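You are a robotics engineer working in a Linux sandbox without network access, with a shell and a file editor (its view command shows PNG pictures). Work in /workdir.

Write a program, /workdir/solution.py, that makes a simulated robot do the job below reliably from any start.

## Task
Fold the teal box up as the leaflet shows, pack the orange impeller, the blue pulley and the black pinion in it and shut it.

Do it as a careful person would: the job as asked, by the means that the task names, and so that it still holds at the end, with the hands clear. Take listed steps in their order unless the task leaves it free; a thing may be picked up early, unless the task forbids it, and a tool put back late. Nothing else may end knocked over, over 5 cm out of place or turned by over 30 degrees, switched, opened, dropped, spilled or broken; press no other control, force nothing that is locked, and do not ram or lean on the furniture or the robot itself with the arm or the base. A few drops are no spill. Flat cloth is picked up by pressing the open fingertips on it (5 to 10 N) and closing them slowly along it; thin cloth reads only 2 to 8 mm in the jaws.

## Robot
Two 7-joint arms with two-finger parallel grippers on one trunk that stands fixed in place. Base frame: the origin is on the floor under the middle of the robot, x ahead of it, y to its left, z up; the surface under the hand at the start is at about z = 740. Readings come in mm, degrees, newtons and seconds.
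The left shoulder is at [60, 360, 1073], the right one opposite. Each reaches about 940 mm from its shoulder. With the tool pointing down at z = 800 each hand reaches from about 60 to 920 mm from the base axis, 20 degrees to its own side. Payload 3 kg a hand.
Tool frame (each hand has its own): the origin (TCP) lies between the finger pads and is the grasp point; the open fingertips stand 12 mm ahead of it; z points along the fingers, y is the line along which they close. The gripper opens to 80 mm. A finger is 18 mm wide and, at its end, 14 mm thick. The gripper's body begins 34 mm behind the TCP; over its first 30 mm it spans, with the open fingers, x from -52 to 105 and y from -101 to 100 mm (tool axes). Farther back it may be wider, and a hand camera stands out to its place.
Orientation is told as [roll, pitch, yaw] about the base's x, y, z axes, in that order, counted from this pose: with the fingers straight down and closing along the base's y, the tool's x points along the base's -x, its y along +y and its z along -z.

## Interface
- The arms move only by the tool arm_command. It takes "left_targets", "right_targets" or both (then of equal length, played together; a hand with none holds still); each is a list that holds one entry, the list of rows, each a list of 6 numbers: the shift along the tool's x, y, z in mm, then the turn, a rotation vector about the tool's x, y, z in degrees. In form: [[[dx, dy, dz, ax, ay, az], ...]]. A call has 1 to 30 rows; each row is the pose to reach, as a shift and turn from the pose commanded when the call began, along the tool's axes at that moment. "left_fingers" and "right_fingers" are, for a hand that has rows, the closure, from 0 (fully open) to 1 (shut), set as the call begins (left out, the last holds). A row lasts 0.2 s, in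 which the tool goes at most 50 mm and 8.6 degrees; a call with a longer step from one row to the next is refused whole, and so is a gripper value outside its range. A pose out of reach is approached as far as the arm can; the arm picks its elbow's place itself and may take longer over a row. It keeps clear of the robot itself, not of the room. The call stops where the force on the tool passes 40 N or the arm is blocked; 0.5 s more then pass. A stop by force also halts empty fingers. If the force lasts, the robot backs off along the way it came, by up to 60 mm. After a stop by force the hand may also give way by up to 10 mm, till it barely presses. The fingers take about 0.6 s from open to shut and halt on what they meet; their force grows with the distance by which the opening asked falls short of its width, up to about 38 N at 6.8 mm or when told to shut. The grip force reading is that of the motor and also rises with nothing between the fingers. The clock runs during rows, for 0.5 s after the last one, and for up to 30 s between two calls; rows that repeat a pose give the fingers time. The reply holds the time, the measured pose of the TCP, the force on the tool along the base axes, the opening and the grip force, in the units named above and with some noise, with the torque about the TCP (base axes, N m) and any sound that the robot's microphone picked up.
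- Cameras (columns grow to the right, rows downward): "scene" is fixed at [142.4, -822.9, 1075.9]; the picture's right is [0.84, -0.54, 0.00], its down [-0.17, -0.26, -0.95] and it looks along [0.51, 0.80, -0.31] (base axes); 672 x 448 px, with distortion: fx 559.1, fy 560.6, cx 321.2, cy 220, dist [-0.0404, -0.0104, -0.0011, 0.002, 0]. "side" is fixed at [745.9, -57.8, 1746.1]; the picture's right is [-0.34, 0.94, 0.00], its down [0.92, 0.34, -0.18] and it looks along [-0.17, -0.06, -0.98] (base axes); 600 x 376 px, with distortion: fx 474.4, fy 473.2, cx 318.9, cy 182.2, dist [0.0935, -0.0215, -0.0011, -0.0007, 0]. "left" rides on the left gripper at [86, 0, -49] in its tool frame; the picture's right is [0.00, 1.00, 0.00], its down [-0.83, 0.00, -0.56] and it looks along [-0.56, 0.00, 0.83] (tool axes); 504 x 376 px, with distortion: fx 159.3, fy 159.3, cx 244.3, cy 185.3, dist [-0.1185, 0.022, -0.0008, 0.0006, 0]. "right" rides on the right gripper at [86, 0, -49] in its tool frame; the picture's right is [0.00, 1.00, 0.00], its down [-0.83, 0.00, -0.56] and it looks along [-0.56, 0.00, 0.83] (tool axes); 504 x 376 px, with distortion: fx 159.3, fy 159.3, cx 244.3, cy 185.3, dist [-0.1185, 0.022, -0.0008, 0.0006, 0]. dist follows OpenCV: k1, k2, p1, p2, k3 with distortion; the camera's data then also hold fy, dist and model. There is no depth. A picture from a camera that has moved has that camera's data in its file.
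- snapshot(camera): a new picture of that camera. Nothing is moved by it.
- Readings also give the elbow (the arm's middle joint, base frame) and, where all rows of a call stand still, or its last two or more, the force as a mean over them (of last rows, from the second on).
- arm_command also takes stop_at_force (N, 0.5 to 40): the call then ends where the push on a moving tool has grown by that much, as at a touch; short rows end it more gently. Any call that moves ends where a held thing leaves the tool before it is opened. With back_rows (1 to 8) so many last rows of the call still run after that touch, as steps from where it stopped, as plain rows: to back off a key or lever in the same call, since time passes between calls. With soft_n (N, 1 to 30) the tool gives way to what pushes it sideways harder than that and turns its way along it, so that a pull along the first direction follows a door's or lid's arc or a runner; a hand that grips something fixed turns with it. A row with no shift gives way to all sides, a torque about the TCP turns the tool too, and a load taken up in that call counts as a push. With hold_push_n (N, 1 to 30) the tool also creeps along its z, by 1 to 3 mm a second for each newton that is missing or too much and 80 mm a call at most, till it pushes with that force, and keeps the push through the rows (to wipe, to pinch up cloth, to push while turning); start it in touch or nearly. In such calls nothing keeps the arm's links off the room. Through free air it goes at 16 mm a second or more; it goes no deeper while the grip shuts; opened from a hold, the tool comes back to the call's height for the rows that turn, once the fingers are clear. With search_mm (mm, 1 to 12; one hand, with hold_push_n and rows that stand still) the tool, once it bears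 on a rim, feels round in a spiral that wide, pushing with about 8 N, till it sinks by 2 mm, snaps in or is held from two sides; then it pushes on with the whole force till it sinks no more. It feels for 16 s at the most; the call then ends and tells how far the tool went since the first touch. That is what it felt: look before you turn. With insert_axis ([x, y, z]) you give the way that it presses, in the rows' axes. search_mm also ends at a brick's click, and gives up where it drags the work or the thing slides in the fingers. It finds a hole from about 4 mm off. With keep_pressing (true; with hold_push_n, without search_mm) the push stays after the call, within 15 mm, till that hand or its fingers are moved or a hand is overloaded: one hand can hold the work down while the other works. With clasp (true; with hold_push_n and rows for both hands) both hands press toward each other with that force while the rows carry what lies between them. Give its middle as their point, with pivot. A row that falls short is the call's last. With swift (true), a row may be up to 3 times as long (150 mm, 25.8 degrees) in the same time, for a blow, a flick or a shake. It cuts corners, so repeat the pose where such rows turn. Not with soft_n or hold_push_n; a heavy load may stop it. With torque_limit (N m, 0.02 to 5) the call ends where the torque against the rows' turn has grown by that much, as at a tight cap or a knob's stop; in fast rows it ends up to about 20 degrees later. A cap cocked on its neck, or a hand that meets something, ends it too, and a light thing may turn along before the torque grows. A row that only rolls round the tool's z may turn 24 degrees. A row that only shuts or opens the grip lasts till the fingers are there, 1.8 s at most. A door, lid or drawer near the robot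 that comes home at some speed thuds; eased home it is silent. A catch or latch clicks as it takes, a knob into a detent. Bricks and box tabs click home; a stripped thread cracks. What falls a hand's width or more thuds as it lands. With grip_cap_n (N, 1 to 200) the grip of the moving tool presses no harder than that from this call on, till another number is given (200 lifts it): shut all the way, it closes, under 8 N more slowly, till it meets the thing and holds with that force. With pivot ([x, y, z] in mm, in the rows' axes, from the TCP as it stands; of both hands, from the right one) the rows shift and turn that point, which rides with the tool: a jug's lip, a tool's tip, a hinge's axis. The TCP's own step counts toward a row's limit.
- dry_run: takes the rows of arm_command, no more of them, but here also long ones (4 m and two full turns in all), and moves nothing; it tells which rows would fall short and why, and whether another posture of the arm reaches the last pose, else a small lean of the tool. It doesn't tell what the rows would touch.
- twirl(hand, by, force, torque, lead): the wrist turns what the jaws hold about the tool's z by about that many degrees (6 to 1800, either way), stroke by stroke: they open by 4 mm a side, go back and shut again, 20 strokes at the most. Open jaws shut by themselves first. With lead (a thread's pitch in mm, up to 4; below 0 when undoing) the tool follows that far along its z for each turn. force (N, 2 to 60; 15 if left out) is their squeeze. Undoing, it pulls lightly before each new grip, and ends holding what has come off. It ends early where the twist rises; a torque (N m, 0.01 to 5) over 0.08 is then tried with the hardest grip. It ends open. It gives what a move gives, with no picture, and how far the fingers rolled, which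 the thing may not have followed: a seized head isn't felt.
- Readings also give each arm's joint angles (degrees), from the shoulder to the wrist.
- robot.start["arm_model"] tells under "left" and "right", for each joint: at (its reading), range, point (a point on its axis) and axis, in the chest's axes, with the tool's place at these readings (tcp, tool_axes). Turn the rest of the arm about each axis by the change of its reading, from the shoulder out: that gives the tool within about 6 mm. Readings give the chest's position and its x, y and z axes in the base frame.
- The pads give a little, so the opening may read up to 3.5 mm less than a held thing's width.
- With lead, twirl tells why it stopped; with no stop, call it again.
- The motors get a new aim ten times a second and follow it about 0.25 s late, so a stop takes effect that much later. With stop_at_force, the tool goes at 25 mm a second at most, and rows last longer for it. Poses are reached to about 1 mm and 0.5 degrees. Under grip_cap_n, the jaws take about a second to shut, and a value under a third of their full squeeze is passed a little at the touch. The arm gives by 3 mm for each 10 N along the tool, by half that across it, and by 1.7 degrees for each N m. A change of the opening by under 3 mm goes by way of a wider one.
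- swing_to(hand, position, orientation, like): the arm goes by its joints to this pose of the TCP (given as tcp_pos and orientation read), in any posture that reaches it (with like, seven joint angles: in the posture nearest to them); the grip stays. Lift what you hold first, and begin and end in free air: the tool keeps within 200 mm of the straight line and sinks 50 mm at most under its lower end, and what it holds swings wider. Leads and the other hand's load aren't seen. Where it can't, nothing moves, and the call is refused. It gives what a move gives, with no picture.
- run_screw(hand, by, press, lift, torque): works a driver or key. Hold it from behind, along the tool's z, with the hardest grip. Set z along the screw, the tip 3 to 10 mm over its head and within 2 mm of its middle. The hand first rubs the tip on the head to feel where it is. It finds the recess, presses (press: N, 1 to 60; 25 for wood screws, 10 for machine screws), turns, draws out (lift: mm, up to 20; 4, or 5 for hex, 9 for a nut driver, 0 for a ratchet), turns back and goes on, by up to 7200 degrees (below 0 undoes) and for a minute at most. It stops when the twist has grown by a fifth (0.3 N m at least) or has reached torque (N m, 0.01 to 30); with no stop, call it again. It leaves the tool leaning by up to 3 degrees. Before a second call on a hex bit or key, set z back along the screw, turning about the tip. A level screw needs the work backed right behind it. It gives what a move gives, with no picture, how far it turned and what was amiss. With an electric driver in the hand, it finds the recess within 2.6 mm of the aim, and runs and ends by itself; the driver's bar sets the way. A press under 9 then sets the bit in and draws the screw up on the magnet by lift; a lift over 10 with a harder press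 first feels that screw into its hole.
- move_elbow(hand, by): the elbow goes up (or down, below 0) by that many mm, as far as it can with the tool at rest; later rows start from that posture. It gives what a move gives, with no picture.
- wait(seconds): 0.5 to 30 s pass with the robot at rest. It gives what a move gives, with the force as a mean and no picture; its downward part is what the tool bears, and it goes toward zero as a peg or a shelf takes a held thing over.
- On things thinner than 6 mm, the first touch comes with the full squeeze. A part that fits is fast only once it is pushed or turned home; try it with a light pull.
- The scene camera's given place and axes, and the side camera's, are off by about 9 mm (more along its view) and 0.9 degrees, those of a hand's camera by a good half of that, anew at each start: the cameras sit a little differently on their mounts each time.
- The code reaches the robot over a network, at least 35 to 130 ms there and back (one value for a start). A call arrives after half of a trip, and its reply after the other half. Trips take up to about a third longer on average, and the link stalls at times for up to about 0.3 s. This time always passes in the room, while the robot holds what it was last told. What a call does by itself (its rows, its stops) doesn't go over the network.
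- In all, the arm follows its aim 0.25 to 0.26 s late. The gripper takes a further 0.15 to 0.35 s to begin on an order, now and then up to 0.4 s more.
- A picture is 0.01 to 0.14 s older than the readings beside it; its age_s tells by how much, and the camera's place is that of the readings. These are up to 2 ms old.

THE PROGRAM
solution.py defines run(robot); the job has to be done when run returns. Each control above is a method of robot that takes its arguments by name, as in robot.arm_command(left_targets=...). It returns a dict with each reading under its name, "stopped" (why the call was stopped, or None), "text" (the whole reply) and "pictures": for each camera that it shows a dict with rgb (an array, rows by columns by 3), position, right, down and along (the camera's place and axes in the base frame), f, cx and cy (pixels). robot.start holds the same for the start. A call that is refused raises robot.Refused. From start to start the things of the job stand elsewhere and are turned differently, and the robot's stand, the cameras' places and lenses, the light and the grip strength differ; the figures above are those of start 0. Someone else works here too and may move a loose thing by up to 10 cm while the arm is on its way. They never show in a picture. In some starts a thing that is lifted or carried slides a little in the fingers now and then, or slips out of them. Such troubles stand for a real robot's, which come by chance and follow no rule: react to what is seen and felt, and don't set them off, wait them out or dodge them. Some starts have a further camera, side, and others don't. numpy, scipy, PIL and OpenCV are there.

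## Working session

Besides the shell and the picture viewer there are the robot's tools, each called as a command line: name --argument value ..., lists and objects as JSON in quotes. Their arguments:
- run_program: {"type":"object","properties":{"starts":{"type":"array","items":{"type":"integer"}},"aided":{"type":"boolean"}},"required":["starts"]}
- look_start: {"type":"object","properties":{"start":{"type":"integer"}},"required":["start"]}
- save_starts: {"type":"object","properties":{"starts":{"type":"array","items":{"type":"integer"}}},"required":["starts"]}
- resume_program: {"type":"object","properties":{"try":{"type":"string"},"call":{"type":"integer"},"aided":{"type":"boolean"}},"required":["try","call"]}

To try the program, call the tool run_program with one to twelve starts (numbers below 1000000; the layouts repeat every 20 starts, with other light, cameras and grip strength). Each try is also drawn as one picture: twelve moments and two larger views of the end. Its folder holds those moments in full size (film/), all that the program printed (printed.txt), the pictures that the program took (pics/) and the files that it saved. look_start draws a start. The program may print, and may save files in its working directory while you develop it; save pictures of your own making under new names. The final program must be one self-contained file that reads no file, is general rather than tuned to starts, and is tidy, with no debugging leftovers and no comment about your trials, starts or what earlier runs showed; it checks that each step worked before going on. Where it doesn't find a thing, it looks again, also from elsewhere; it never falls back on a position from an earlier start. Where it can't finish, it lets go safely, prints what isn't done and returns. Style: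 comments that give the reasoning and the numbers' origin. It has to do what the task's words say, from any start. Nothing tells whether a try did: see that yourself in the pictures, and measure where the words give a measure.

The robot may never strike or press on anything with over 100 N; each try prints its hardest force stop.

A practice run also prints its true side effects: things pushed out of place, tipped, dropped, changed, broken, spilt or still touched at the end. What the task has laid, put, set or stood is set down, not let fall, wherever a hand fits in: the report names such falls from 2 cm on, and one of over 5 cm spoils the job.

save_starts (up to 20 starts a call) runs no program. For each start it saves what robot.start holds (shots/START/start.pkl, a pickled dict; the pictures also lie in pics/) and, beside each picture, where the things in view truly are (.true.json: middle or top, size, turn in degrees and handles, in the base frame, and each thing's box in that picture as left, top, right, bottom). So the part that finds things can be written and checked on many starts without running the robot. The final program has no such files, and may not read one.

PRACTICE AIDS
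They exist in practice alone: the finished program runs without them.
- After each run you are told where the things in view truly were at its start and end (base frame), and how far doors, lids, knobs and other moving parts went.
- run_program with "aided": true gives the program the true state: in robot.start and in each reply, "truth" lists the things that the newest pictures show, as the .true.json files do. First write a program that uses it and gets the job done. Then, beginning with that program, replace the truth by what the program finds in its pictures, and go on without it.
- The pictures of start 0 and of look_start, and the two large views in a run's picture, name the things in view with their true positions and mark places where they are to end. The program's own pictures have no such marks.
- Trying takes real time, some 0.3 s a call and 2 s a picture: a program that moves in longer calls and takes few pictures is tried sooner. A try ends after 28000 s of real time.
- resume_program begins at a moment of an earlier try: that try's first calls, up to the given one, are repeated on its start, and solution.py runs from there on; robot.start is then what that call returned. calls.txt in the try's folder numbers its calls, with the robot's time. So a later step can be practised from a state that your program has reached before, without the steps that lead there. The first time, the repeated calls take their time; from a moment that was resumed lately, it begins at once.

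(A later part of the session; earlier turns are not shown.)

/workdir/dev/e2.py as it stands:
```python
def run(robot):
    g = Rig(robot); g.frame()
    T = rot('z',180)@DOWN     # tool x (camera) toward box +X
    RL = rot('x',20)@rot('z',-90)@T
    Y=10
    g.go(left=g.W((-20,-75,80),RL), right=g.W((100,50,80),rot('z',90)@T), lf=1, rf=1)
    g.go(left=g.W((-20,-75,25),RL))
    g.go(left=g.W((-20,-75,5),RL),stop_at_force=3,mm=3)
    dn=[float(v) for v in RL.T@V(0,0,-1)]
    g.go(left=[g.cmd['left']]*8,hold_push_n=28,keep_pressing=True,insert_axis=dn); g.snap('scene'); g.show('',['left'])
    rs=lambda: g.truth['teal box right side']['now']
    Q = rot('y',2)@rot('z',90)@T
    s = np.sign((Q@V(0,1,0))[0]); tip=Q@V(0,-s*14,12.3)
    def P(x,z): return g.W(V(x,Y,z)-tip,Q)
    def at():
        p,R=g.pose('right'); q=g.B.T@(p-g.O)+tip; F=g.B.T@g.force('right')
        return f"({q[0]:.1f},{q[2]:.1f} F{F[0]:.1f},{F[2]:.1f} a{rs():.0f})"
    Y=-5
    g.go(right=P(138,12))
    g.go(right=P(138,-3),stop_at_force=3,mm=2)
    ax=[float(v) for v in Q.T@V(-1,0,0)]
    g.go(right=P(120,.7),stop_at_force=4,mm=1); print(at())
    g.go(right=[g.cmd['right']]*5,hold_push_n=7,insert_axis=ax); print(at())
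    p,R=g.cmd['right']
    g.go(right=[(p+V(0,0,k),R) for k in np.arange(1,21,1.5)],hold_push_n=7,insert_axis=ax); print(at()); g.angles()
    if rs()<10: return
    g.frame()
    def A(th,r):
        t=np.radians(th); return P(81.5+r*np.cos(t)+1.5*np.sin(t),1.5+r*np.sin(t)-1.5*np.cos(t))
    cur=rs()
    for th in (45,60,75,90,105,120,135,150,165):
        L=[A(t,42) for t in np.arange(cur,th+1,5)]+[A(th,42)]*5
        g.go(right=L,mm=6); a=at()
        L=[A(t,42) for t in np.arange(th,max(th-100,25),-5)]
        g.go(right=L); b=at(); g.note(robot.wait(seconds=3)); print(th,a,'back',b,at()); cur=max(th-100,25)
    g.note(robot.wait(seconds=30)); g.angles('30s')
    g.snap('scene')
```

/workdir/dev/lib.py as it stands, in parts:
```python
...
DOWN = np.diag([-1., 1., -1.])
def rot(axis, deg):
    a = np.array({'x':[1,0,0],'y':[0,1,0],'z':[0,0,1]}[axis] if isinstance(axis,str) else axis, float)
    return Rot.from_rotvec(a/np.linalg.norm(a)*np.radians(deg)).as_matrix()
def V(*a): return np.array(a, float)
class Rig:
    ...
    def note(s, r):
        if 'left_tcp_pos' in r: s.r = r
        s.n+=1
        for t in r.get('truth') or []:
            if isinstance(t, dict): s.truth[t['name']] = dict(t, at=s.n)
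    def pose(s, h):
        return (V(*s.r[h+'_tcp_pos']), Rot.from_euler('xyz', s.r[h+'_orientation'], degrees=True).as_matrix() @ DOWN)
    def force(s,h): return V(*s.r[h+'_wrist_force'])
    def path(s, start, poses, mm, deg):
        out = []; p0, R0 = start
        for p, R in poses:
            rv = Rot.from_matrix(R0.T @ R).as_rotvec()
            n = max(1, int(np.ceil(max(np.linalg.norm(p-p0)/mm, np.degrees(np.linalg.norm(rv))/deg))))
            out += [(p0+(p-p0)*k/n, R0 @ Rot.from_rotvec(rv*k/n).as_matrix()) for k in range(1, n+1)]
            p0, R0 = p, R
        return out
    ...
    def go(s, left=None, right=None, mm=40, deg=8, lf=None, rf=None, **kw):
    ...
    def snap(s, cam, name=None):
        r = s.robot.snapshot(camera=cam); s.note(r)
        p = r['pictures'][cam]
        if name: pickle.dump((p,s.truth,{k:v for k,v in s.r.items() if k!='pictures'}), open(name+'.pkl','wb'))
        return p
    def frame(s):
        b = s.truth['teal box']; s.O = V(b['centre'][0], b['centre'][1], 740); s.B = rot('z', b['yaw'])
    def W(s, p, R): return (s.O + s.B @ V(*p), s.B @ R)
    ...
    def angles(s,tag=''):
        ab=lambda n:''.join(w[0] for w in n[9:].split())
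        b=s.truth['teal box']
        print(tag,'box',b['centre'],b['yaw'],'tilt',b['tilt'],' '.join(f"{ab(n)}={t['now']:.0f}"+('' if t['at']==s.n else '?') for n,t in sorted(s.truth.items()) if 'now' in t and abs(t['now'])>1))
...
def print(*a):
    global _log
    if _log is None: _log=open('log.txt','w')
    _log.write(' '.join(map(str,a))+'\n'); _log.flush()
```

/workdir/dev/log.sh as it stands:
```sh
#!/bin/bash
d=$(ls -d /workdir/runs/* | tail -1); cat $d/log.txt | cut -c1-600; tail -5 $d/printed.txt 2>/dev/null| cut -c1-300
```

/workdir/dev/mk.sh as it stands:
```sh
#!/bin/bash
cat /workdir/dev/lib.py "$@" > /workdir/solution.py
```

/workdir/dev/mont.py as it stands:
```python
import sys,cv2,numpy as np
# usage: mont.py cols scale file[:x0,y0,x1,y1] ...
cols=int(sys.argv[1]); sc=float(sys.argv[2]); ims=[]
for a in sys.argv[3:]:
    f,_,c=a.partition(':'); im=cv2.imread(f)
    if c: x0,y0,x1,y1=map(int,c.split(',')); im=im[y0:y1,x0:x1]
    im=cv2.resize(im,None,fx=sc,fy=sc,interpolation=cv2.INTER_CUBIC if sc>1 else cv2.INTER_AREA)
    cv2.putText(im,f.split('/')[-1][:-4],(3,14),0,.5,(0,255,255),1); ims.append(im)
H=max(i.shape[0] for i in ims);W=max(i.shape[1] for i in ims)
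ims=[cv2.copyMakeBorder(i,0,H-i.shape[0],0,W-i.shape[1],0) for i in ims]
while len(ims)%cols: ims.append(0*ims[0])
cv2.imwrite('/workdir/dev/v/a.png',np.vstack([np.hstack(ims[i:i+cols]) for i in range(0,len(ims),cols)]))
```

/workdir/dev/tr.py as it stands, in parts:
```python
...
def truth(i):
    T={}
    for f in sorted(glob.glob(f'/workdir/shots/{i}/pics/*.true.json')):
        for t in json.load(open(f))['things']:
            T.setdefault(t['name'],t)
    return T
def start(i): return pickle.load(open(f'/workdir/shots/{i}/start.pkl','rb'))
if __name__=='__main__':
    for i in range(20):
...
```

run_program --starts '[2]' --aided true

```text
start 2: the program ran to its end; ended at 18 s after 10 calls; force stops 0; side effects: flat box is still touched; picture: runs/013_start2/film.png
truly, at the start (base frame, mm): teal box middle [580.0, -120.0, 742.0], turned 170.0 degrees; orange impeller middle [476.0, 163.0, 752.0], turned 87.0 degrees; teal box inside top [580.0, -122.0, 743.0], turned 170.0 degrees; blue pulley middle [633.0, 243.0, 753.0], turned -96.0 degrees; black pinion middle [599.0, 138.0, 753.0], turned -170.0 degrees; teal box back wall middle [561.0, -231.0, 742.0], turned to -0.1 degrees (shut 90.0, open 0.0); teal box left back ear middle [667.0, -249.0, 742.0], turned to -0.0 degrees (shut 90.0, open 0.0); teal box left side middle [686.0, -138.0, 742.0], turned to -0.0 degrees (shut 90.0, open 0.0); box leaflet middle [835.0, -209.0, 873.0], turned -92.0 degrees; teal box right back ear middle [456.0, -212.0, 742.0], turned to -0.0 degrees (shut 90.0, open 0.0); teal box lid middle [543.0, -336.0, 741.0], turned to 0.1 degrees (shut 90.0, open 0.0); teal box left lid wing middle [638.0, -356.0, 741.0], turned to 0.0 degrees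 (shut 90.0, open 0.0); teal box right side middle [474.0, -102.0, 742.0], turned to -0.0 degrees (shut 90.0, open 0.0); teal box right lid wing middle [447.0, -323.0, 741.0], turned to 0.0 degrees (shut 90.0, open 0.0); teal box front wall middle [599.0, -10.0, 742.0], turned to 0.0 degrees (shut 90.0, open 0.0); teal box left front ear middle [705.0, -28.0, 742.0], turned to 0.0 degrees (shut 90.0, open 0.0)
truly, at the end (base frame, mm): teal box middle [583.0, -122.0, 741.0], turned 171.0 degrees; orange impeller middle [476.0, 163.0, 752.0], turned 87.0 degrees; teal box inside top [583.0, -123.0, 743.0], turned 171.0 degrees; blue pulley middle [633.0, 243.0, 753.0], turned -96.0 degrees; black pinion middle [599.0, 138.0, 753.0], turned -170.0 degrees; teal box front wall middle [602.0, -11.0, 742.0], turned to 0.8 degrees (shut 90.0, open 0.0); teal box right side middle [478.0, -104.0, 742.0], turned to 0.0 degrees (shut 90.0, open 0.0); teal box wall top middle [606.0, 17.0, 742.0], turned to 0.0 degrees (shut 90.0, open 0.0); teal box left front ear middle [707.0, -28.0, 742.0], turned to 0.8 degrees (shut 90.0, open 0.0); teal box inner wall middle [611.0, 46.0, 743.0], turned to -0.0 degrees (shut 90.0, open 0.0); teal box right front ear middle [496.0, 7.0, 742.0], turned to 0.0 degrees (shut 90.0, open 0.0); teal box left side middle [689.0, -139.0, 742.0], turned to 0.1 degrees (shut 90.0, open 0.0); teal box right back ear middle [459.0, -214.0, 742.0], turned to -0.0 degrees (shut 90.0, open 0.0); teal box back wall middle [565.0, -233.0, 742.0], turned to -0.0 degrees (shut 90.0, open 0.0); teal box left back ear middle [671.0, -250.0, 742.0], turned to -0.0 degrees (shut 90.0, open 0.0); teal box right lid wing middle [451.0, -325.0, 742.0], turned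 to -0.0 degrees (shut 90.0, open 0.0)
truly, parts that move: teal box back wall turns from 90 (shut) to 0 (open) degrees: -0.1 at the start, -0.1 to -0 on the way, -0 at the end; teal box left back ear turns from 90 (shut) to 0 (open) degrees: -0 at the start, -0 to -0 on the way, -0 at the end; teal box left side turns from 90 (shut) to 0 (open) degrees: -0 at the start, -0 to 0.1 on the way, 0.1 at the end; teal box right back ear turns from 90 (shut) to 0 (open) degrees: -0 at the start, -0 to -0 on the way, -0 at the end; teal box lid turns from 90 (shut) to 0 (open) degrees: 0.1 at the start, 0.1 to 0.1 on the way, 0.1 at the end; teal box left lid wing turns from 90 (shut) to 0 (open) degrees: 0 at the start, 0 to 0 on the way, 0 at the end; teal box right side turns from 90 (shut) to 0 (open) degrees: -0 at the start, -0 to -0 on the way, 0 at the end; teal box right lid wing turns from 90 (shut) to 0 (open) degrees: 0 at the start, 0 to 0 on the way, -0 at the end
```

```bash
cd /workdir; dev/log.sh
```

```text
 t=8.1 | l [-20.6 -75.2  17.1] F[ 8.1 -3.1 27.9] g0.0
(137.8,1.1 F-1.0,1.9 a0)
(130.2,1.0 F4.4,2.4 a-0)
(121.9,21.7 F0.3,0.6 a0)
 box [583.0, -122.0, 741.0] 171.0 tilt 0 
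```

```bash
cd /workdir; python3 - <<'E'
s=open('dev/e2.py').read()
s=s.replace("""    g.go(right=P(120,.7),stop_at_force=4,mm=1); print(at())
    g.go(right=[g.cmd['right']]*5,hold_push_n=7,insert_axis=ax); print(at())
""","    print(at())\n")
s=s.replace("for k in np.arange(1,21,1.5)],hold_push_n=7","for k in [0]*15+list(np.arange(1,21,1.4))],hold_push_n=8")
open('dev/e2.py','w').write(s)
E
dev/mk.sh dev/e2.py
```

```text
(no output)
```

run_program --starts '[2]' --aided true

```text
start 2: the program ran to its end; ended at 18 s after 8 calls; force stops 0; side effects: flat box is still touched; picture: runs/014_start2/film.png
truly, at the start (base frame, mm): teal box middle [580.0, -120.0, 742.0], turned 170.0 degrees; orange impeller middle [476.0, 163.0, 752.0], turned 87.0 degrees; teal box inside top [580.0, -122.0, 743.0], turned 170.0 degrees; blue pulley middle [633.0, 243.0, 753.0], turned -96.0 degrees; black pinion middle [599.0, 138.0, 753.0], turned -170.0 degrees; teal box back wall middle [561.0, -231.0, 742.0], turned to -0.1 degrees (shut 90.0, open 0.0); teal box left back ear middle [667.0, -249.0, 742.0], turned to -0.0 degrees (shut 90.0, open 0.0); teal box left side middle [686.0, -138.0, 742.0], turned to -0.0 degrees (shut 90.0, open 0.0); box leaflet middle [835.0, -209.0, 873.0], turned -92.0 degrees; teal box right back ear middle [456.0, -212.0, 742.0], turned to -0.0 degrees (shut 90.0, open 0.0); teal box lid middle [543.0, -336.0, 741.0], turned to 0.1 degrees (shut 90.0, open 0.0); teal box left lid wing middle [638.0, -356.0, 741.0], turned to 0.0 degrees (shut 90.0, open 0.0); teal box right side middle [474.0, -102.0, 742.0], turned to -0.0 degrees (shut 90.0, open 0.0); teal box right lid wing middle [447.0, -323.0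, 741.0], turned to 0.0 degrees (shut 90.0, open 0.0); teal box front wall middle [599.0, -10.0, 742.0], turned to 0.0 degrees (shut 90.0, open 0.0); teal box left front ear middle [705.0, -28.0, 742.0], turned to 0.0 degrees (shut 90.0, open 0.0)
truly, at the end (base frame, mm): teal box middle [584.0, -122.0, 741.0], turned 171.0 degrees; orange impeller middle [476.0, 163.0, 752.0], turned 87.0 degrees; teal box inside top [584.0, -123.0, 743.0], turned 171.0 degrees; blue pulley middle [633.0, 243.0, 753.0], turned -96.0 degrees; black pinion middle [599.0, 138.0, 753.0], turned -170.0 degrees; teal box front wall middle [603.0, -11.0, 742.0], turned to 1.0 degrees (shut 90.0, open 0.0); teal box right side middle [479.0, -104.0, 742.0], turned to 0.0 degrees (shut 90.0, open 0.0); teal box wall top middle [607.0, 18.0, 742.0], turned to 0.0 degrees (shut 90.0, open 0.0); teal box left front ear middle [708.0, -28.0, 742.0], turned to 0.8 degrees (shut 90.0, open 0.0); teal box inner wall middle [612.0, 46.0, 743.0], turned to -0.0 degrees (shut 90.0, open 0.0); teal box right front ear middle [497.0, 7.0, 742.0], turned to 0.0 degrees (shut 90.0, open 0.0); teal box left side middle [690.0, -139.0, 742.0], turned to 0.1 degrees (shut 90.0, open 0.0); teal box right back ear middle [461.0, -215.0, 742.0], turned to 0.0 degrees (shut 90.0, open 0.0); teal box back wall middle [566.0, -233.0, 742.0], turned to 0.0 degrees (shut 90.0, open 0.0); teal box left back ear middle [672.0, -249.0, 742.0], turned to 0.0 degrees (shut 90.0, open 0.0); teal box right lid wing middle [453.0, -326.0, 742.0], turned to 0.0 degrees (shut 90.0, open 0.0)
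truly, parts that move: teal box back wall turns from 90 (shut) to 0 (open) degrees: -0.1 at the start, -0.1 to -0 on the way, 0 at the end; teal box left back ear turns from 90 (shut) to 0 (open) degrees: -0 at the start, -0 to -0 on the way, 0 at the end; teal box left side turns from 90 (shut) to 0 (open) degrees: -0 at the start, -0 to 0.1 on the way, 0.1 at the end; teal box right back ear turns from 90 (shut) to 0 (open) degrees: -0 at the start, -0 to -0 on the way, 0 at the end; teal box lid turns from 90 (shut) to 0 (open) degrees: 0.1 at the start, 0.1 to 0.1 on the way, 0.1 at the end; teal box left lid wing turns from 90 (shut) to 0 (open) degrees: 0 at the start, 0 to 0 on the way, 0 at the end; teal box right side turns from 90 (shut) to 0 (open) degrees: -0 at the start, -0 to -0 on the way, 0 at the end; teal box right lid wing turns from 90 (shut) to 0 (open) degrees: 0 at the start, 0 to 0 on the way, 0 at the end
```

```bash
cd /workdir; dev/log.sh
```

```text
 t=8.1 | l [-20.6 -75.2  17.1] F[ 8.1 -3.1 27.9] g0.0
(138.7,1.0 F1.0,1.5 a0)
(121.3,21.7 F0.6,0.8 a0)
 box [584.0, -122.0, 741.0] 171.0 tilt 0 
```

```bash
cd /workdir; python3 - <<'E'
s=open('dev/e2.py').read()
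i=s.index("    ax=[float"); j=s.index("    def A(th,r)")
s=s[:i]+"""    z=(g.B.T@(g.cmd['right'][0]-g.O)+tip)[2]-.5
    x=132
    while True:
        g.go(right=[P(x,z)]*3,mm=2)
        if (g.B.T@g.force('right'))[0]>8 or x<118: break
        x-=1
    print(x,at()); xm=(g.B.T@(g.pose('right')[0]-g.O)+tip)[0]
    pre=3.5; hx=x+pre-51.5
    C=lambda t:P(hx+(51.5-pre)*np.cos(np.radians(t)),z+(51.5-pre)*np.sin(np.radians(t)))
    for t0,t1 in ((0,20),(20,35),(35,50),(50,60)):
        g.go(right=[C(t) for t in np.arange(t0,t1+.1,2.5)]+[C(t1)]*3); print(t1,at())
    g.go(right=[C(t) for t in np.arange(60,30,-5)]); print(at())
    g.go(right=P(140,45));print('rel',at())
    if rs()<15: return
    g.go(right=P(140,8)); g.frame()
"""+s[j:]
s=s.replace("(45,60,75,90,","(60,75,90,").replace("max(th-100,25)","max(th-100,rs()*0+15)")
open('dev/e2.py','w').write(s)
E
dev/mk.sh dev/e2.py
```

```text
(no output)
```

run_program --starts '[2]' --aided true

```text
start 2: the program ran to its end; ended at 33 s after 20 calls; force stops 0; side effects: flat box is still touched; picture: runs/015_start2/film.png
truly, at the start (base frame, mm): teal box middle [580.0, -120.0, 742.0], turned 170.0 degrees; orange impeller middle [476.0, 163.0, 752.0], turned 87.0 degrees; teal box inside top [580.0, -122.0, 743.0], turned 170.0 degrees; blue pulley middle [633.0, 243.0, 753.0], turned -96.0 degrees; black pinion middle [599.0, 138.0, 753.0], turned -170.0 degrees; teal box back wall middle [561.0, -231.0, 742.0], turned to -0.1 degrees (shut 90.0, open 0.0); teal box left back ear middle [667.0, -249.0, 742.0], turned to -0.0 degrees (shut 90.0, open 0.0); teal box left side middle [686.0, -138.0, 742.0], turned to -0.0 degrees (shut 90.0, open 0.0); box leaflet middle [835.0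, -209.0, 873.0], turned -92.0 degrees; teal box right back ear middle [456.0, -212.0, 742.0], turned to -0.0 degrees (shut 90.0, open 0.0); teal box lid middle [543.0, -336.0, 741.0], turned to 0.1 degrees (shut 90.0, open 0.0); teal box left lid wing middle [638.0, -356.0, 741.0], turned to 0.0 degrees (shut 90.0, open 0.0); teal box right side middle [474.0, -102.0, 742.0], turned to -0.0 degrees (shut 90.0, open 0.0); teal box right lid wing middle [447.0, -323.0, 741.0], turned to 0.0 degrees (shut 90.0, open 0.0); teal box front wall middle [599.0, -10.0, 742.0], turned to 0.0 degrees (shut 90.0, open 0.0); teal box left front ear middle [705.0, -28.0, 742.0], turned to 0.0 degrees (shut 90.0, open 0.0)
truly, at the end (base frame, mm): teal box middle [584.0, -122.0, 741.0], turned 171.0 degrees; orange impeller middle [476.0, 163.0, 752.0], turned 87.0 degrees; teal box inside top [584.0, -124.0, 743.0], turned 171.0 degrees; blue pulley middle [633.0, 243.0, 753.0], turned -96.0 degrees; black pinion middle [599.0, 138.0, 753.0], turned -170.0 degrees; teal box front wall middle [602.0, -11.0, 742.0], turned to 0.7 degrees (shut 90.0, open 0.0); teal box wall top middle [607.0, 17.0, 742.0], turned to -0.0 degrees (shut 90.0, open 0.0); teal box right side middle [478.0, -104.0, 742.0], turned to 0.0 degrees (shut 90.0, open 0.0); teal box left front ear middle [708.0, -28.0, 742.0], turned to 0.6 degrees (shut 90.0, open 0.0); teal box inner wall middle [612.0, 45.0, 742.0], turned to -0.0 degrees (shut 90.0, open 0.0); teal box left side middle [690.0, -139.0, 742.0], turned to 0.1 degrees (shut 90.0, open 0.0); teal box right front ear middle [497.0, 7.0, 742.0], turned to 0.1 degrees (shut 90.0, open 0.0); teal box right back ear middle [460.0, -215.0, 742.0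], turned to 0.0 degrees (shut 90.0, open 0.0); teal box back wall middle [565.0, -233.0, 742.0], turned to -0.0 degrees (shut 90.0, open 0.0); teal box left back ear middle [671.0, -250.0, 742.0], turned to -0.0 degrees (shut 90.0, open 0.0); teal box right lid wing middle [452.0, -326.0, 742.0], turned to -0.0 degrees (shut 90.0, open 0.0)
truly, parts that move: teal box back wall turns from 90 (shut) to 0 (open) degrees: -0.1 at the start, -0.9 to -0 on the way, -0 at the end; teal box left back ear turns from 90 (shut) to 0 (open) degrees: -0 at the start, -0 to -0 on the way, -0 at the end; teal box left side turns from 90 (shut) to 0 (open) degrees: -0 at the start, -0 to 0.1 on the way, 0.1 at the end; teal box right back ear turns from 90 (shut) to 0 (open) degrees: -0 at the start, -0 to -0 on the way, 0 at the end; teal box lid turns from 90 (shut) to 0 (open) degrees: 0.1 at the start, 0.1 to 0.1 on the way, 0.1 at the end; teal box left lid wing turns from 90 (shut) to 0 (open) degrees: 0 at the start, 0 to 0 on the way, 0 at the end; teal box right side turns from 90 (shut) to 0 (open) degrees: -0 at the start, -0 to 12.8 on the way, 0 at the end; teal box right lid wing turns from 90 (shut) to 0 (open) degrees: 0 at the start, 0 to 0 on the way, -0 at the end
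```

```bash
cd /workdir; dev/log.sh
```

```text
 t=8.1 | l [-20.7 -75.2  17.1] F[ 8.1 -3.  27.8] g0.0
126 (129.4,0.7 F9.2,5.7 a0)
20 (126.2,14.4 F3.8,-3.2 a13)
35 (117.6,28.1 F0.2,0.9 a0)
50 (110.0,36.0 F1.2,-0.4 a0)
   !! right hand out of reach, approached as far as the arm can: row 3 (row 3: the arm would meet the other arm; short by 4.0 mm and 0.0 degrees)
60 (110.0,36.0 F-0.3,0.1 a0)
(125.0,22.5 F-0.8,-0.5 a0)
rel (148.0,39.1 F-0.3,-0.6 a0)
```

```bash
cd /workdir; python3 - <<'E'
s=open('dev/e2.py').read()
i=s.index("    z=(g.B.T"); j=s.index("    if rs()<15")
s=s[:i]+"""    ax=[float(v) for v in Q.T@V(-1,0,0)]
    p,R=g.cmd['right']
    C=lambda t:(p+g.B@V(51.5*(np.cos(np.radians(t))-1),0,51.5*np.sin(np.radians(t))),R)
    g.go(right=[C(t) for t in [0]*10+[1,2,4,6,8,11,14,18,22,26,30,35,40,45,50,55,60,65,65,65]],hold_push_n=9,insert_axis=ax,keep_pressing=True); print(at()); g.angles()
    g.go(right=(g.cmd['right'][0]+g.B@V(10,0,10),R)); print(at())
    g.go(right=P(140,55));print('rel',at())
"""+s[j:]
s=s.replace("(-20,-75,","(-28,-70,").replace("Y=-5","Y=60").replace("lf=1","lf=0").replace("(60,75,90,","(75,90,")
open('dev/e2.py','w').write(s)
E
dev/mk.sh dev/e2.py
```

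```text
(no output)
```

run_program --starts '[2]' --aided true

```text
start 2: the program ran to its end; ended at 20 s after 10 calls; force stops 0; side effects: flat box is still touched; picture: runs/016_start2/film.png
truly, at the start (base frame, mm): teal box middle [580.0, -120.0, 742.0], turned 170.0 degrees; orange impeller middle [476.0, 163.0, 752.0], turned 87.0 degrees; teal box inside top [580.0, -122.0, 743.0], turned 170.0 degrees; blue pulley middle [633.0, 243.0, 753.0], turned -96.0 degrees; black pinion middle [599.0, 138.0, 753.0], turned -170.0 degrees; teal box back wall middle [561.0, -231.0, 742.0], turned to -0.1 degrees (shut 90.0, open 0.0); teal box left back ear middle [667.0, -249.0, 742.0], turned to -0.0 degrees (shut 90.0, open 0.0); teal box left side middle [686.0, -138.0, 742.0], turned to -0.0 degrees (shut 90.0, open 0.0); box leaflet middle [835.0, -209.0, 873.0], turned -92.0 degrees; teal box right back ear middle [456.0, -212.0, 742.0], turned to -0.0 degrees (shut 90.0, open 0.0); teal box lid middle [543.0, -336.0, 741.0], turned to 0.1 degrees (shut 90.0, open 0.0); teal box left lid wing middle [638.0, -356.0, 741.0], turned to 0.0 degrees (shut 90.0, open 0.0); teal box right side middle [474.0, -102.0, 742.0], turned to -0.0 degrees (shut 90.0, open 0.0); teal box right lid wing middle [447.0, -323.0, 741.0], turned to 0.0 degrees (shut 90.0, open 0.0); teal box front wall middle [599.0, -10.0, 742.0], turned to 0.0 degrees (shut 90.0, open 0.0); teal box left front ear middle [705.0, -28.0, 742.0], turned to 0.0 degrees (shut 90.0, open 0.0)
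truly, at the end (base frame, mm): teal box middle [586.0, -122.0, 741.0], turned 171.0 degrees; orange impeller middle [476.0, 163.0, 752.0], turned 87.0 degrees; teal box inside top [585.0, -124.0, 743.0], turned 171.0 degrees; blue pulley middle [633.0, 243.0, 753.0], turned -96.0 degrees; black pinion middle [599.0, 138.0, 753.0], turned -170.0 degrees; teal box front wall middle [603.0, -11.0, 742.0], turned to 1.0 degrees (shut 90.0, open 0.0); teal box wall top middle [608.0, 18.0, 742.0], turned to 0.0 degrees (shut 90.0, open 0.0); teal box left front ear middle [709.0, -27.0, 742.0], turned to 1.3 degrees (shut 90.0, open 0.0); teal box right back ear middle [463.0, -216.0, 745.0], turned to 0.0 degrees (shut 90.0, open 0.0); teal box right side middle [480.0, -105.0, 745.0], turned to 8.1 degrees (shut 90.0, open 0.0); teal box inner wall middle [612.0, 46.0, 743.0], turned to -0.0 degrees (shut 90.0, open 0.0); teal box left side middle [691.0, -139.0, 742.0], turned to 0.0 degrees (shut 90.0, open 0.0); teal box right front ear middle [498.0, 6.0, 745.0], turned to 0.5 degrees (shut 90.0, open 0.0); teal box back wall middle [568.0, -233.0, 742.0], turned to 0.0 degrees (shut 90.0, open 0.0); teal box right lid wing middle [455.0, -327.0, 742.0], turned to -0.0 degrees (shut 90.0, open 0.0); teal box left back ear middle [674.0, -249.0, 742.0], turned to 0.1 degrees (shut 90.0, open 0.0)
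truly, parts that move: teal box back wall turns from 90 (shut) to 0 (open) degrees: -0.1 at the start, -0.1 to -0 on the way, 0 at the end; teal box left back ear turns from 90 (shut) to 0 (open) degrees: -0 at the start, -0 to 0.1 on the way, 0.1 at the end; teal box left side turns from 90 (shut) to 0 (open) degrees: -0 at the start, -0 to -0 on the way, 0 at the end; teal box right back ear turns from 90 (shut) to 0 (open) degrees: -0 at the start, -0 to -0 on the way, 0 at the end; teal box lid turns from 90 (shut) to 0 (open) degrees: 0.1 at the start, -0.1 to 0.1 on the way, -0.1 at the end; teal box left lid wing turns from 90 (shut) to 0 (open) degrees: 0 at the start, 0 to 0 on the way, 0 at the end; teal box right side turns from 90 (shut) to 0 (open) degrees: -0 at the start, -0 to 8.1 on the way, 8.1 at the end; teal box right lid wing turns from 90 (shut) to 0 (open) degrees: 0 at the start, 0 to 0 on the way, -0 at the end
```

```bash
cd /workdir; dev/log.sh
```

```text
 t=7.9 | l [-28.9 -70.3  17.2] F[ 8.6 -4.6 26.8] g79.8
(78.8,47.3 F-0.6,-1.0 a8)
 box [586.0, -122.0, 741.0] 171.0 tilt 0 lfe=1 rs=8
(87.4,57.5 F0.5,0.9 a8)
rel (138.8,55.7 F0.1,0.0 a8)
```

```bash
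cd /workdir; cat > dev/e3.py <<'E'
def run(robot):
    g = Rig(robot); g.note(robot.snapshot(camera='scene')); g.frame()
    T = rot('z',180)@DOWN
    Y=60
    rs=lambda: g.truth['teal box right side']['now']
    Q = rot('y',2)@rot('z',90)@T
    s = np.sign((Q@V(0,1,0))[0]); tip=Q@V(0,-s*14,12.3)
    def P(x,z): return g.W(V(x,Y,z)-tip,Q)
    def at():
        p,R=g.pose('right'); q=g.B.T@(p-g.O)+tip; F=g.B.T@g.force('right')
        return f"({q[0]:.1f},{q[2]:.1f} F{F[0]:.1f},{F[2]:.1f} a{rs():.1f})"
    g.go(right=P(140,10)); g.go(right=P(140,2),mm=3)
    for x in (132,130,128,126,124,120,115): g.go(right=[P(x,2+(132-x)*.5)]*4,mm=2); print(at())
    def A(th,r):
        t=np.radians(th); return P(81.5+r*np.cos(t)+1.5*np.sin(t),1.5+r*np.sin(t)-1.5*np.cos(t))
    if rs()<20: return
    for th in (60,75,90,105,120,135,150,165):
        g.go(right=[A(t,42) for t in np.arange(45,th+1,5)]+[A(th,42)]*5,mm=6); a=at()
        g.go(right=[A(t,42) for t in np.arange(th,44,-5)]+[P(140,20)]); b=at(); g.note(robot.wait(seconds=3)); print(th,a,'back',b,at())
        if rs()<35: g.go(right=P(140,3)); g.go(right=P(115,10),mm=4)
    g.note(robot.wait(seconds=30)); g.angles('30s')
    g.snap('scene')
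E
dev/mk.sh dev/e3.py
```

```text
(no output)
```

resume_program --try "runs/016_start2" --call 10 --aided true

```text
start 2: the program ran to its end; ended at 34 s after 10 calls; force stops 0; side effects: flat box is still touched; flat box right side is still touched; picture: runs/017_start2/film.png
truly, at the start (base frame, mm): teal box middle [580.0, -120.0, 742.0], turned 170.0 degrees; orange impeller middle [476.0, 163.0, 752.0], turned 87.0 degrees; teal box inside top [580.0, -122.0, 743.0], turned 170.0 degrees; blue pulley middle [633.0, 243.0, 753.0], turned -96.0 degrees; black pinion middle [599.0, 138.0, 753.0], turned -170.0 degrees; teal box back wall middle [561.0, -231.0, 742.0], turned to -0.1 degrees (shut 90.0, open 0.0); teal box left back ear middle [667.0, -249.0, 742.0], turned to -0.0 degrees (shut 90.0, open 0.0); teal box left side middle [686.0, -138.0, 742.0], turned to -0.0 degrees (shut 90.0, open 0.0); box leaflet middle [835.0, -209.0, 873.0], turned -92.0 degrees; teal box right back ear middle [456.0, -212.0, 742.0], turned to -0.0 degrees (shut 90.0, open 0.0); teal box lid middle [543.0, -336.0, 741.0], turned to 0.1 degrees (shut 90.0, open 0.0); teal box left lid wing middle [638.0, -356.0, 741.0], turned to 0.0 degrees (shut 90.0, open 0.0); teal box right side middle [474.0, -102.0, 742.0], turned to -0.0 degrees (shut 90.0, open 0.0); teal box right lid wing middle [447.0, -323.0, 741.0], turned to 0.0 degrees (shut 90.0, open 0.0); teal box front wall middle [599.0, -10.0, 742.0], turned to 0.0 degrees (shut 90.0, open 0.0); teal box left front ear middle [705.0, -28.0, 742.0], turned to 0.0 degrees (shut 90.0, open 0.0)
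truly, at the end (base frame, mm): teal box middle [591.0, -121.0, 741.0], turned 173.0 degrees; orange impeller middle [476.0, 163.0, 752.0], turned 87.0 degrees; teal box inside top [590.0, -123.0, 743.0], turned 173.0 degrees; blue pulley middle [633.0, 243.0, 753.0], turned -96.0 degrees; black pinion middle [599.0, 138.0, 753.0], turned -170.0 degrees; teal box front wall middle [605.0, -10.0, 742.0], turned to 0.9 degrees (shut 90.0, open 0.0); teal box right back ear middle [471.0, -219.0, 748.0], turned to 0.0 degrees (shut 90.0, open 0.0); teal box right side middle [485.0, -108.0, 748.0], turned to 15.1 degrees (shut 90.0, open 0.0); teal box wall top middle [609.0, 19.0, 742.0], turned to -0.0 degrees (shut 90.0, open 0.0); teal box left front ear middle [711.0, -24.0, 742.0], turned to 1.3 degrees (shut 90.0, open 0.0); teal box inner wall middle [612.0, 47.0, 743.0], turned to -0.0 degrees (shut 90.0, open 0.0); teal box left side middle [697.0, -135.0, 742.0], turned to 0.0 degrees (shut 90.0, open 0.0); teal box right front ear middle [500.0, 4.0, 748.0], turned to 0.5 degrees (shut 90.0, open 0.0); teal box back wall middle [576.0, -233.0, 741.0], turned to 0.0 degrees (shut 90.0, open 0.0); teal box right lid wing middle [466.0, -330.0, 742.0], turned to 0.0 degrees (shut 90.0, open 0.0); teal box left back ear middle [682.0, -246.0, 742.0], turned to 0.1 degrees (shut 90.0, open 0.0)
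truly, parts that move: teal box back wall turns from 90 (shut) to 0 (open) degrees: -0.1 at the start, -0.1 to -0 on the way, 0 at the end; teal box left back ear turns from 90 (shut) to 0 (open) degrees: -0 at the start, -0 to 0.1 on the way, 0.1 at the end; teal box left side turns from 90 (shut) to 0 (open) degrees: -0 at the start, -0 to -0 on the way, 0 at the end; teal box right back ear turns from 90 (shut) to 0 (open) degrees: -0 at the start, -0 to -0 on the way, 0 at the end; teal box lid turns from 90 (shut) to 0 (open) degrees: 0.1 at the start, -0.1 to 0.1 on the way, -0.1 at the end; teal box left lid wing turns from 90 (shut) to 0 (open) degrees: 0 at the start, 0 to 0 on the way, 0 at the end; teal box right side turns from 90 (shut) to 0 (open) degrees: -0 at the start, -0 to 15.1 on the way, 15.1 at the end; teal box right lid wing turns from 90 (shut) to 0 (open) degrees: 0 at the start, 0 to 0 on the way, 0 at the end
```

```bash
cd /workdir; dev/log.sh
```

```text
(132.1,1.6 F0.2,-0.4 a8.1)
(130.8,1.9 F2.5,0.4 a8.1)
(130.1,3.0 F5.0,-0.6 a9.4)
(129.0,3.8 F8.3,0.9 a10.3)
(128.2,4.4 F10.0,1.5 a11.0)
(124.4,6.4 F12.4,2.0 a13.3)
(121.0,8.0 F14.1,1.6 a15.1)
```

```bash
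cd /workdir; python3 - <<'E'
s=open('dev/e3.py').read()
i=s.index("    for x in (132")
s=s[:i]+"""    def A(th,pre=0):
        t=np.radians(th); r=51.5 if th<90 else 46
        return P(81.5+r*np.cos(t)+1.5*np.sin(t)-pre,max(1.5,1.5+r*np.sin(t)-1.5*np.cos(t)-(5.5 if th<90 else 0)))
    for th in (45,60,75,90,105,120,135,150,165):
        t0=rs(); pre=lambda t:np.interp(t,[30,70],[3.5,0])
        g.go(right=A(t0,-3)); 
        g.go(right=[A(t0,pre(t0))]*2+[A(t,pre(t)) for t in np.arange(t0,th,5)]+[A(th,pre(th))]*5,mm=6); a=at()
        g.go(right=[A(t) for t in np.arange(th,t0,-5)]+[A(t0,-6)]); b=at(); g.note(robot.wait(seconds=3)); print(th,a,'back',b,at())
    g.note(robot.wait(seconds=30)); g.angles('30s')
    g.snap('scene')
"""
open('dev/e3.py','w').write(s)
E
dev/mk.sh dev/e3.py
```

```text
(no output)
```

resume_program --try "runs/016_start2" --call 10 --aided true

```text
start 2: the program ran to its end; ended at 163 s after 41 calls; force stops 1, the hardest at 43 N; side effects: flat box is still touched; picture: runs/018_start2/film.png
truly, at the start (base frame, mm): teal box middle [580.0, -120.0, 742.0], turned 170.0 degrees; orange impeller middle [476.0, 163.0, 752.0], turned 87.0 degrees; teal box inside top [580.0, -122.0, 743.0], turned 170.0 degrees; blue pulley middle [633.0, 243.0, 753.0], turned -96.0 degrees; black pinion middle [599.0, 138.0, 753.0], turned -170.0 degrees; teal box back wall middle [561.0, -231.0, 742.0], turned to -0.1 degrees (shut 90.0, open 0.0); teal box left back ear middle [667.0, -249.0, 742.0], turned to -0.0 degrees (shut 90.0, open 0.0); teal box left side middle [686.0, -138.0, 742.0], turned to -0.0 degrees (shut 90.0, open 0.0); box leaflet middle [835.0, -209.0, 873.0], turned -92.0 degrees; teal box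 right back ear middle [456.0, -212.0, 742.0], turned to -0.0 degrees (shut 90.0, open 0.0); teal box lid middle [543.0, -336.0, 741.0], turned to 0.1 degrees (shut 90.0, open 0.0); teal box left lid wing middle [638.0, -356.0, 741.0], turned to 0.0 degrees (shut 90.0, open 0.0); teal box right side middle [474.0, -102.0, 742.0], turned to -0.0 degrees (shut 90.0, open 0.0); teal box right lid wing middle [447.0, -323.0, 741.0], turned to 0.0 degrees (shut 90.0, open 0.0); teal box front wall middle [599.0, -10.0, 742.0], turned to 0.0 degrees (shut 90.0, open 0.0); teal box left front ear middle [705.0, -28.0, 742.0], turned to 0.0 degrees (shut 90.0, open 0.0)
truly, at the end (base frame, mm): teal box middle [600.0, -125.0, 741.0], turned 174.0 degrees; teal box inside top [600.0, -127.0, 743.0], turned 174.0 degrees; blue pulley middle [633.0, 243.0, 753.0], turned -96.0 degrees; black pinion middle [599.0, 138.0, 753.0], turned -170.0 degrees; teal box front wall middle [612.0, -13.0, 742.0], turned to 0.5 degrees (shut 90.0, open 0.0); teal box wall top middle [615.0, 16.0, 742.0], turned to -0.0 degrees (shut 90.0, open 0.0); teal box right side middle [514.0, -116.0, 767.0], turned to 80.1 degrees (shut 90.0, open 0.0); teal box right back ear middle [499.0, -226.0, 766.0], turned to -6.3 degrees (shut 90.0, open 0.0); teal box left front ear middle [718.0, -24.0, 742.0], turned to 1.2 degrees (shut 90.0, open 0.0); teal box inner wall middle [618.0, 44.0, 742.0], turned to -0.0 degrees (shut 90.0, open 0.0); teal box left side middle [706.0, -136.0, 742.0], turned to 0.2 degrees (shut 90.0, open 0.0); teal box right front ear middle [513.0, -6.0, 764.0], turned to -27.7 degrees (shut 90.0, open 0.0); teal box back wall middle [588.0, -236.0, 742.0], turned to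 0.0 degrees (shut 90.0, open 0.0); teal box right lid wing middle [480.0, -336.0, 742.0], turned to 0.0 degrees (shut 90.0, open 0.0); teal box left back ear middle [694.0, -247.0, 742.0], turned to 0.2 degrees (shut 90.0, open 0.0); teal box lid middle [576.0, -343.0, 742.0], turned to -0.0 degrees (shut 90.0, open 0.0)
truly, parts that move: teal box back wall turns from 90 (shut) to 0 (open) degrees: -0.1 at the start, -0.4 to 0.1 on the way, 0 at the end; teal box left back ear turns from 90 (shut) to 0 (open) degrees: -0 at the start, -0 to 0.2 on the way, 0.2 at the end; teal box left side turns from 90 (shut) to 0 (open) degrees: -0 at the start, -0 to 0.2 on the way, 0.2 at the end; teal box right back ear turns from 90 (shut) to 0 (open) degrees: -0 at the start, -8 to -0 on the way, -6.3 at the end; teal box lid turns from 90 (shut) to 0 (open) degrees: 0.1 at the start, -0.1 to 0.1 on the way, -0 at the end; teal box left lid wing turns from 90 (shut) to 0 (open) degrees: 0 at the start, 0 to 0 on the way, 0 at the end; teal box right side turns from 90 (shut) to 0 (open) degrees: -0 at the start, -0 to 140.4 on the way, 80.1 at the end; teal box right lid wing turns from 90 (shut) to 0 (open) degrees: 0 at the start, 0 to 0 on the way, 0 at the end
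```

```bash
cd /workdir; dev/log.sh
```

```text
45 (117.9,29.7 F2.7,-1.9 a42.8) back (138.1,2.2 F0.0,-0.7 a19.5) (138.1,2.2 F0.0,-0.2 a19.5)
60 (109.1,38.6 F3.6,-1.1 a56.5) back (136.0,11.3 F0.1,-0.9 a25.2) (136.2,11.3 F-0.4,-0.1 a25.2)
75 (97.3,44.1 F3.1,-1.6 a71.4) back (135.0,16.9 F0.3,1.1 a35.6) (135.0,17.0 F0.7,-0.3 a35.6)
90 (82.5,46.7 F3.0,0.4 a89.3) back (129.6,24.1 F-0.7,1.0 a45.3) (130.3,25.0 F-0.5,-0.2 a45.3)
105 (71.1,46.7 F3.4,0.5 a103.3) back (124.1,31.5 F-0.3,-0.4 a53.6) (124.6,31.7 F-0.1,0.5 a53.6)
120 (62.7,44.2 F9.2,7.9 a112.1) back (118.6,36.7 F-0.3,-0.1 a64.0) (118.5,36.8 F0.4,0.5 a63.8)
135 (52.9,39.7 F14.1,14.2 a123.1) back (111.7,41.6 F0.9,-0.3 a79.3) (111.6,41.5 F-0.5,-0.9 a79.3)
150 (44.5,33.7 F15.7,23.8 a133.1) back (98.5,45.8 F-0.4,0.2 a82.0) (98.5,45.8 F-0.4,0.6 a81.9)
   STOP stopped in row 21 (right hand): the force on the tool passed its limit at 43 N (the readings are from after the stop); the commanded pose is now the m
165 (39.2,30.5 F1.1,3.8 a140.4) back (96.6,45.2 F-1.0,0.2 a80.2) (96.6,45.1 F-0.1,-1.0 a80.2)
30s box [600.0, -125.0, 741.0] 174.0 tilt 0 lfe=1 rbe=-6 rfe=-28 rs=80
```

```bash
cd /workdir
cat > dev/rect1.py <<'E'
import sys; sys.path.insert(0,'/workdir/dev')
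from tr import *
import cv2
def proj(p,P):
    d=P-p['position']; z=d@p['along']; x=d@p['right']/z; y=d@p['down']/z
    k1,k2,p1,p2,k3=p['dist']; r2=x*x+y*y; s=1+k1*r2+k2*r2*r2+k3*r2**3
    xd=x*s+2*p1*x*y+p2*(r2+2*x*x); yd=y*s+p1*(r2+2*y*y)+2*p2*x*y
    uv=np.stack([p['f']*xd+p['cx'],p['fy']*yd+p['cy']],-1); uv[(z<=0)|(r2>4.5)]=-1
    return uv
if __name__=='__main__':
  out=[]
  for i in range(20):
    s=start(i)
    Y,X=np.meshgrid(np.arange(400,-850,-3.),np.arange(1100,100,-3.))
    P=np.stack([X,Y,0*X+740],-1)
    p=s['pictures']['scene'];uv=proj(p,P).astype(np.float32)
    im=cv2.remap(p['rgb'][...,::-1].copy(),uv[...,0],uv[...,1],cv2.INTER_LINEAR)
    p=s['pictures']['side'];uv=proj(p,P).astype(np.float32)
    im2=cv2.remap(p['rgb'][...,::-1].copy(),uv[...,0],uv[...,1],cv2.INTER_LINEAR)
    m=im.sum(2)==0; im[m]=im2[m]
    for x in range(200,1100,100): cv2.line(im,(0,(1100-x)//3),(12,(1100-x)//3),(0,255,255)); cv2.putText(im,str(x),(14,(1100-x)//3+4),0,.3,(0,255,255))
    for x in range(200,1100,100):
        for y in range(-800,400,100): cv2.circle(im,((400-y)//3,(1100-x)//3),1,(0,0,255) if y else (255,255,255),-1)
    cv2.putText(im,str(i),(380,20),0,.6,(255,255,255),2)
    out.append(im)
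  cv2.imwrite('dev/v/a.png',np.vstack([np.hstack(out[i*5:i*5+5]) for i in range(4)]))
E
python3 dev/rect1.py
```

```text
(no output)
```

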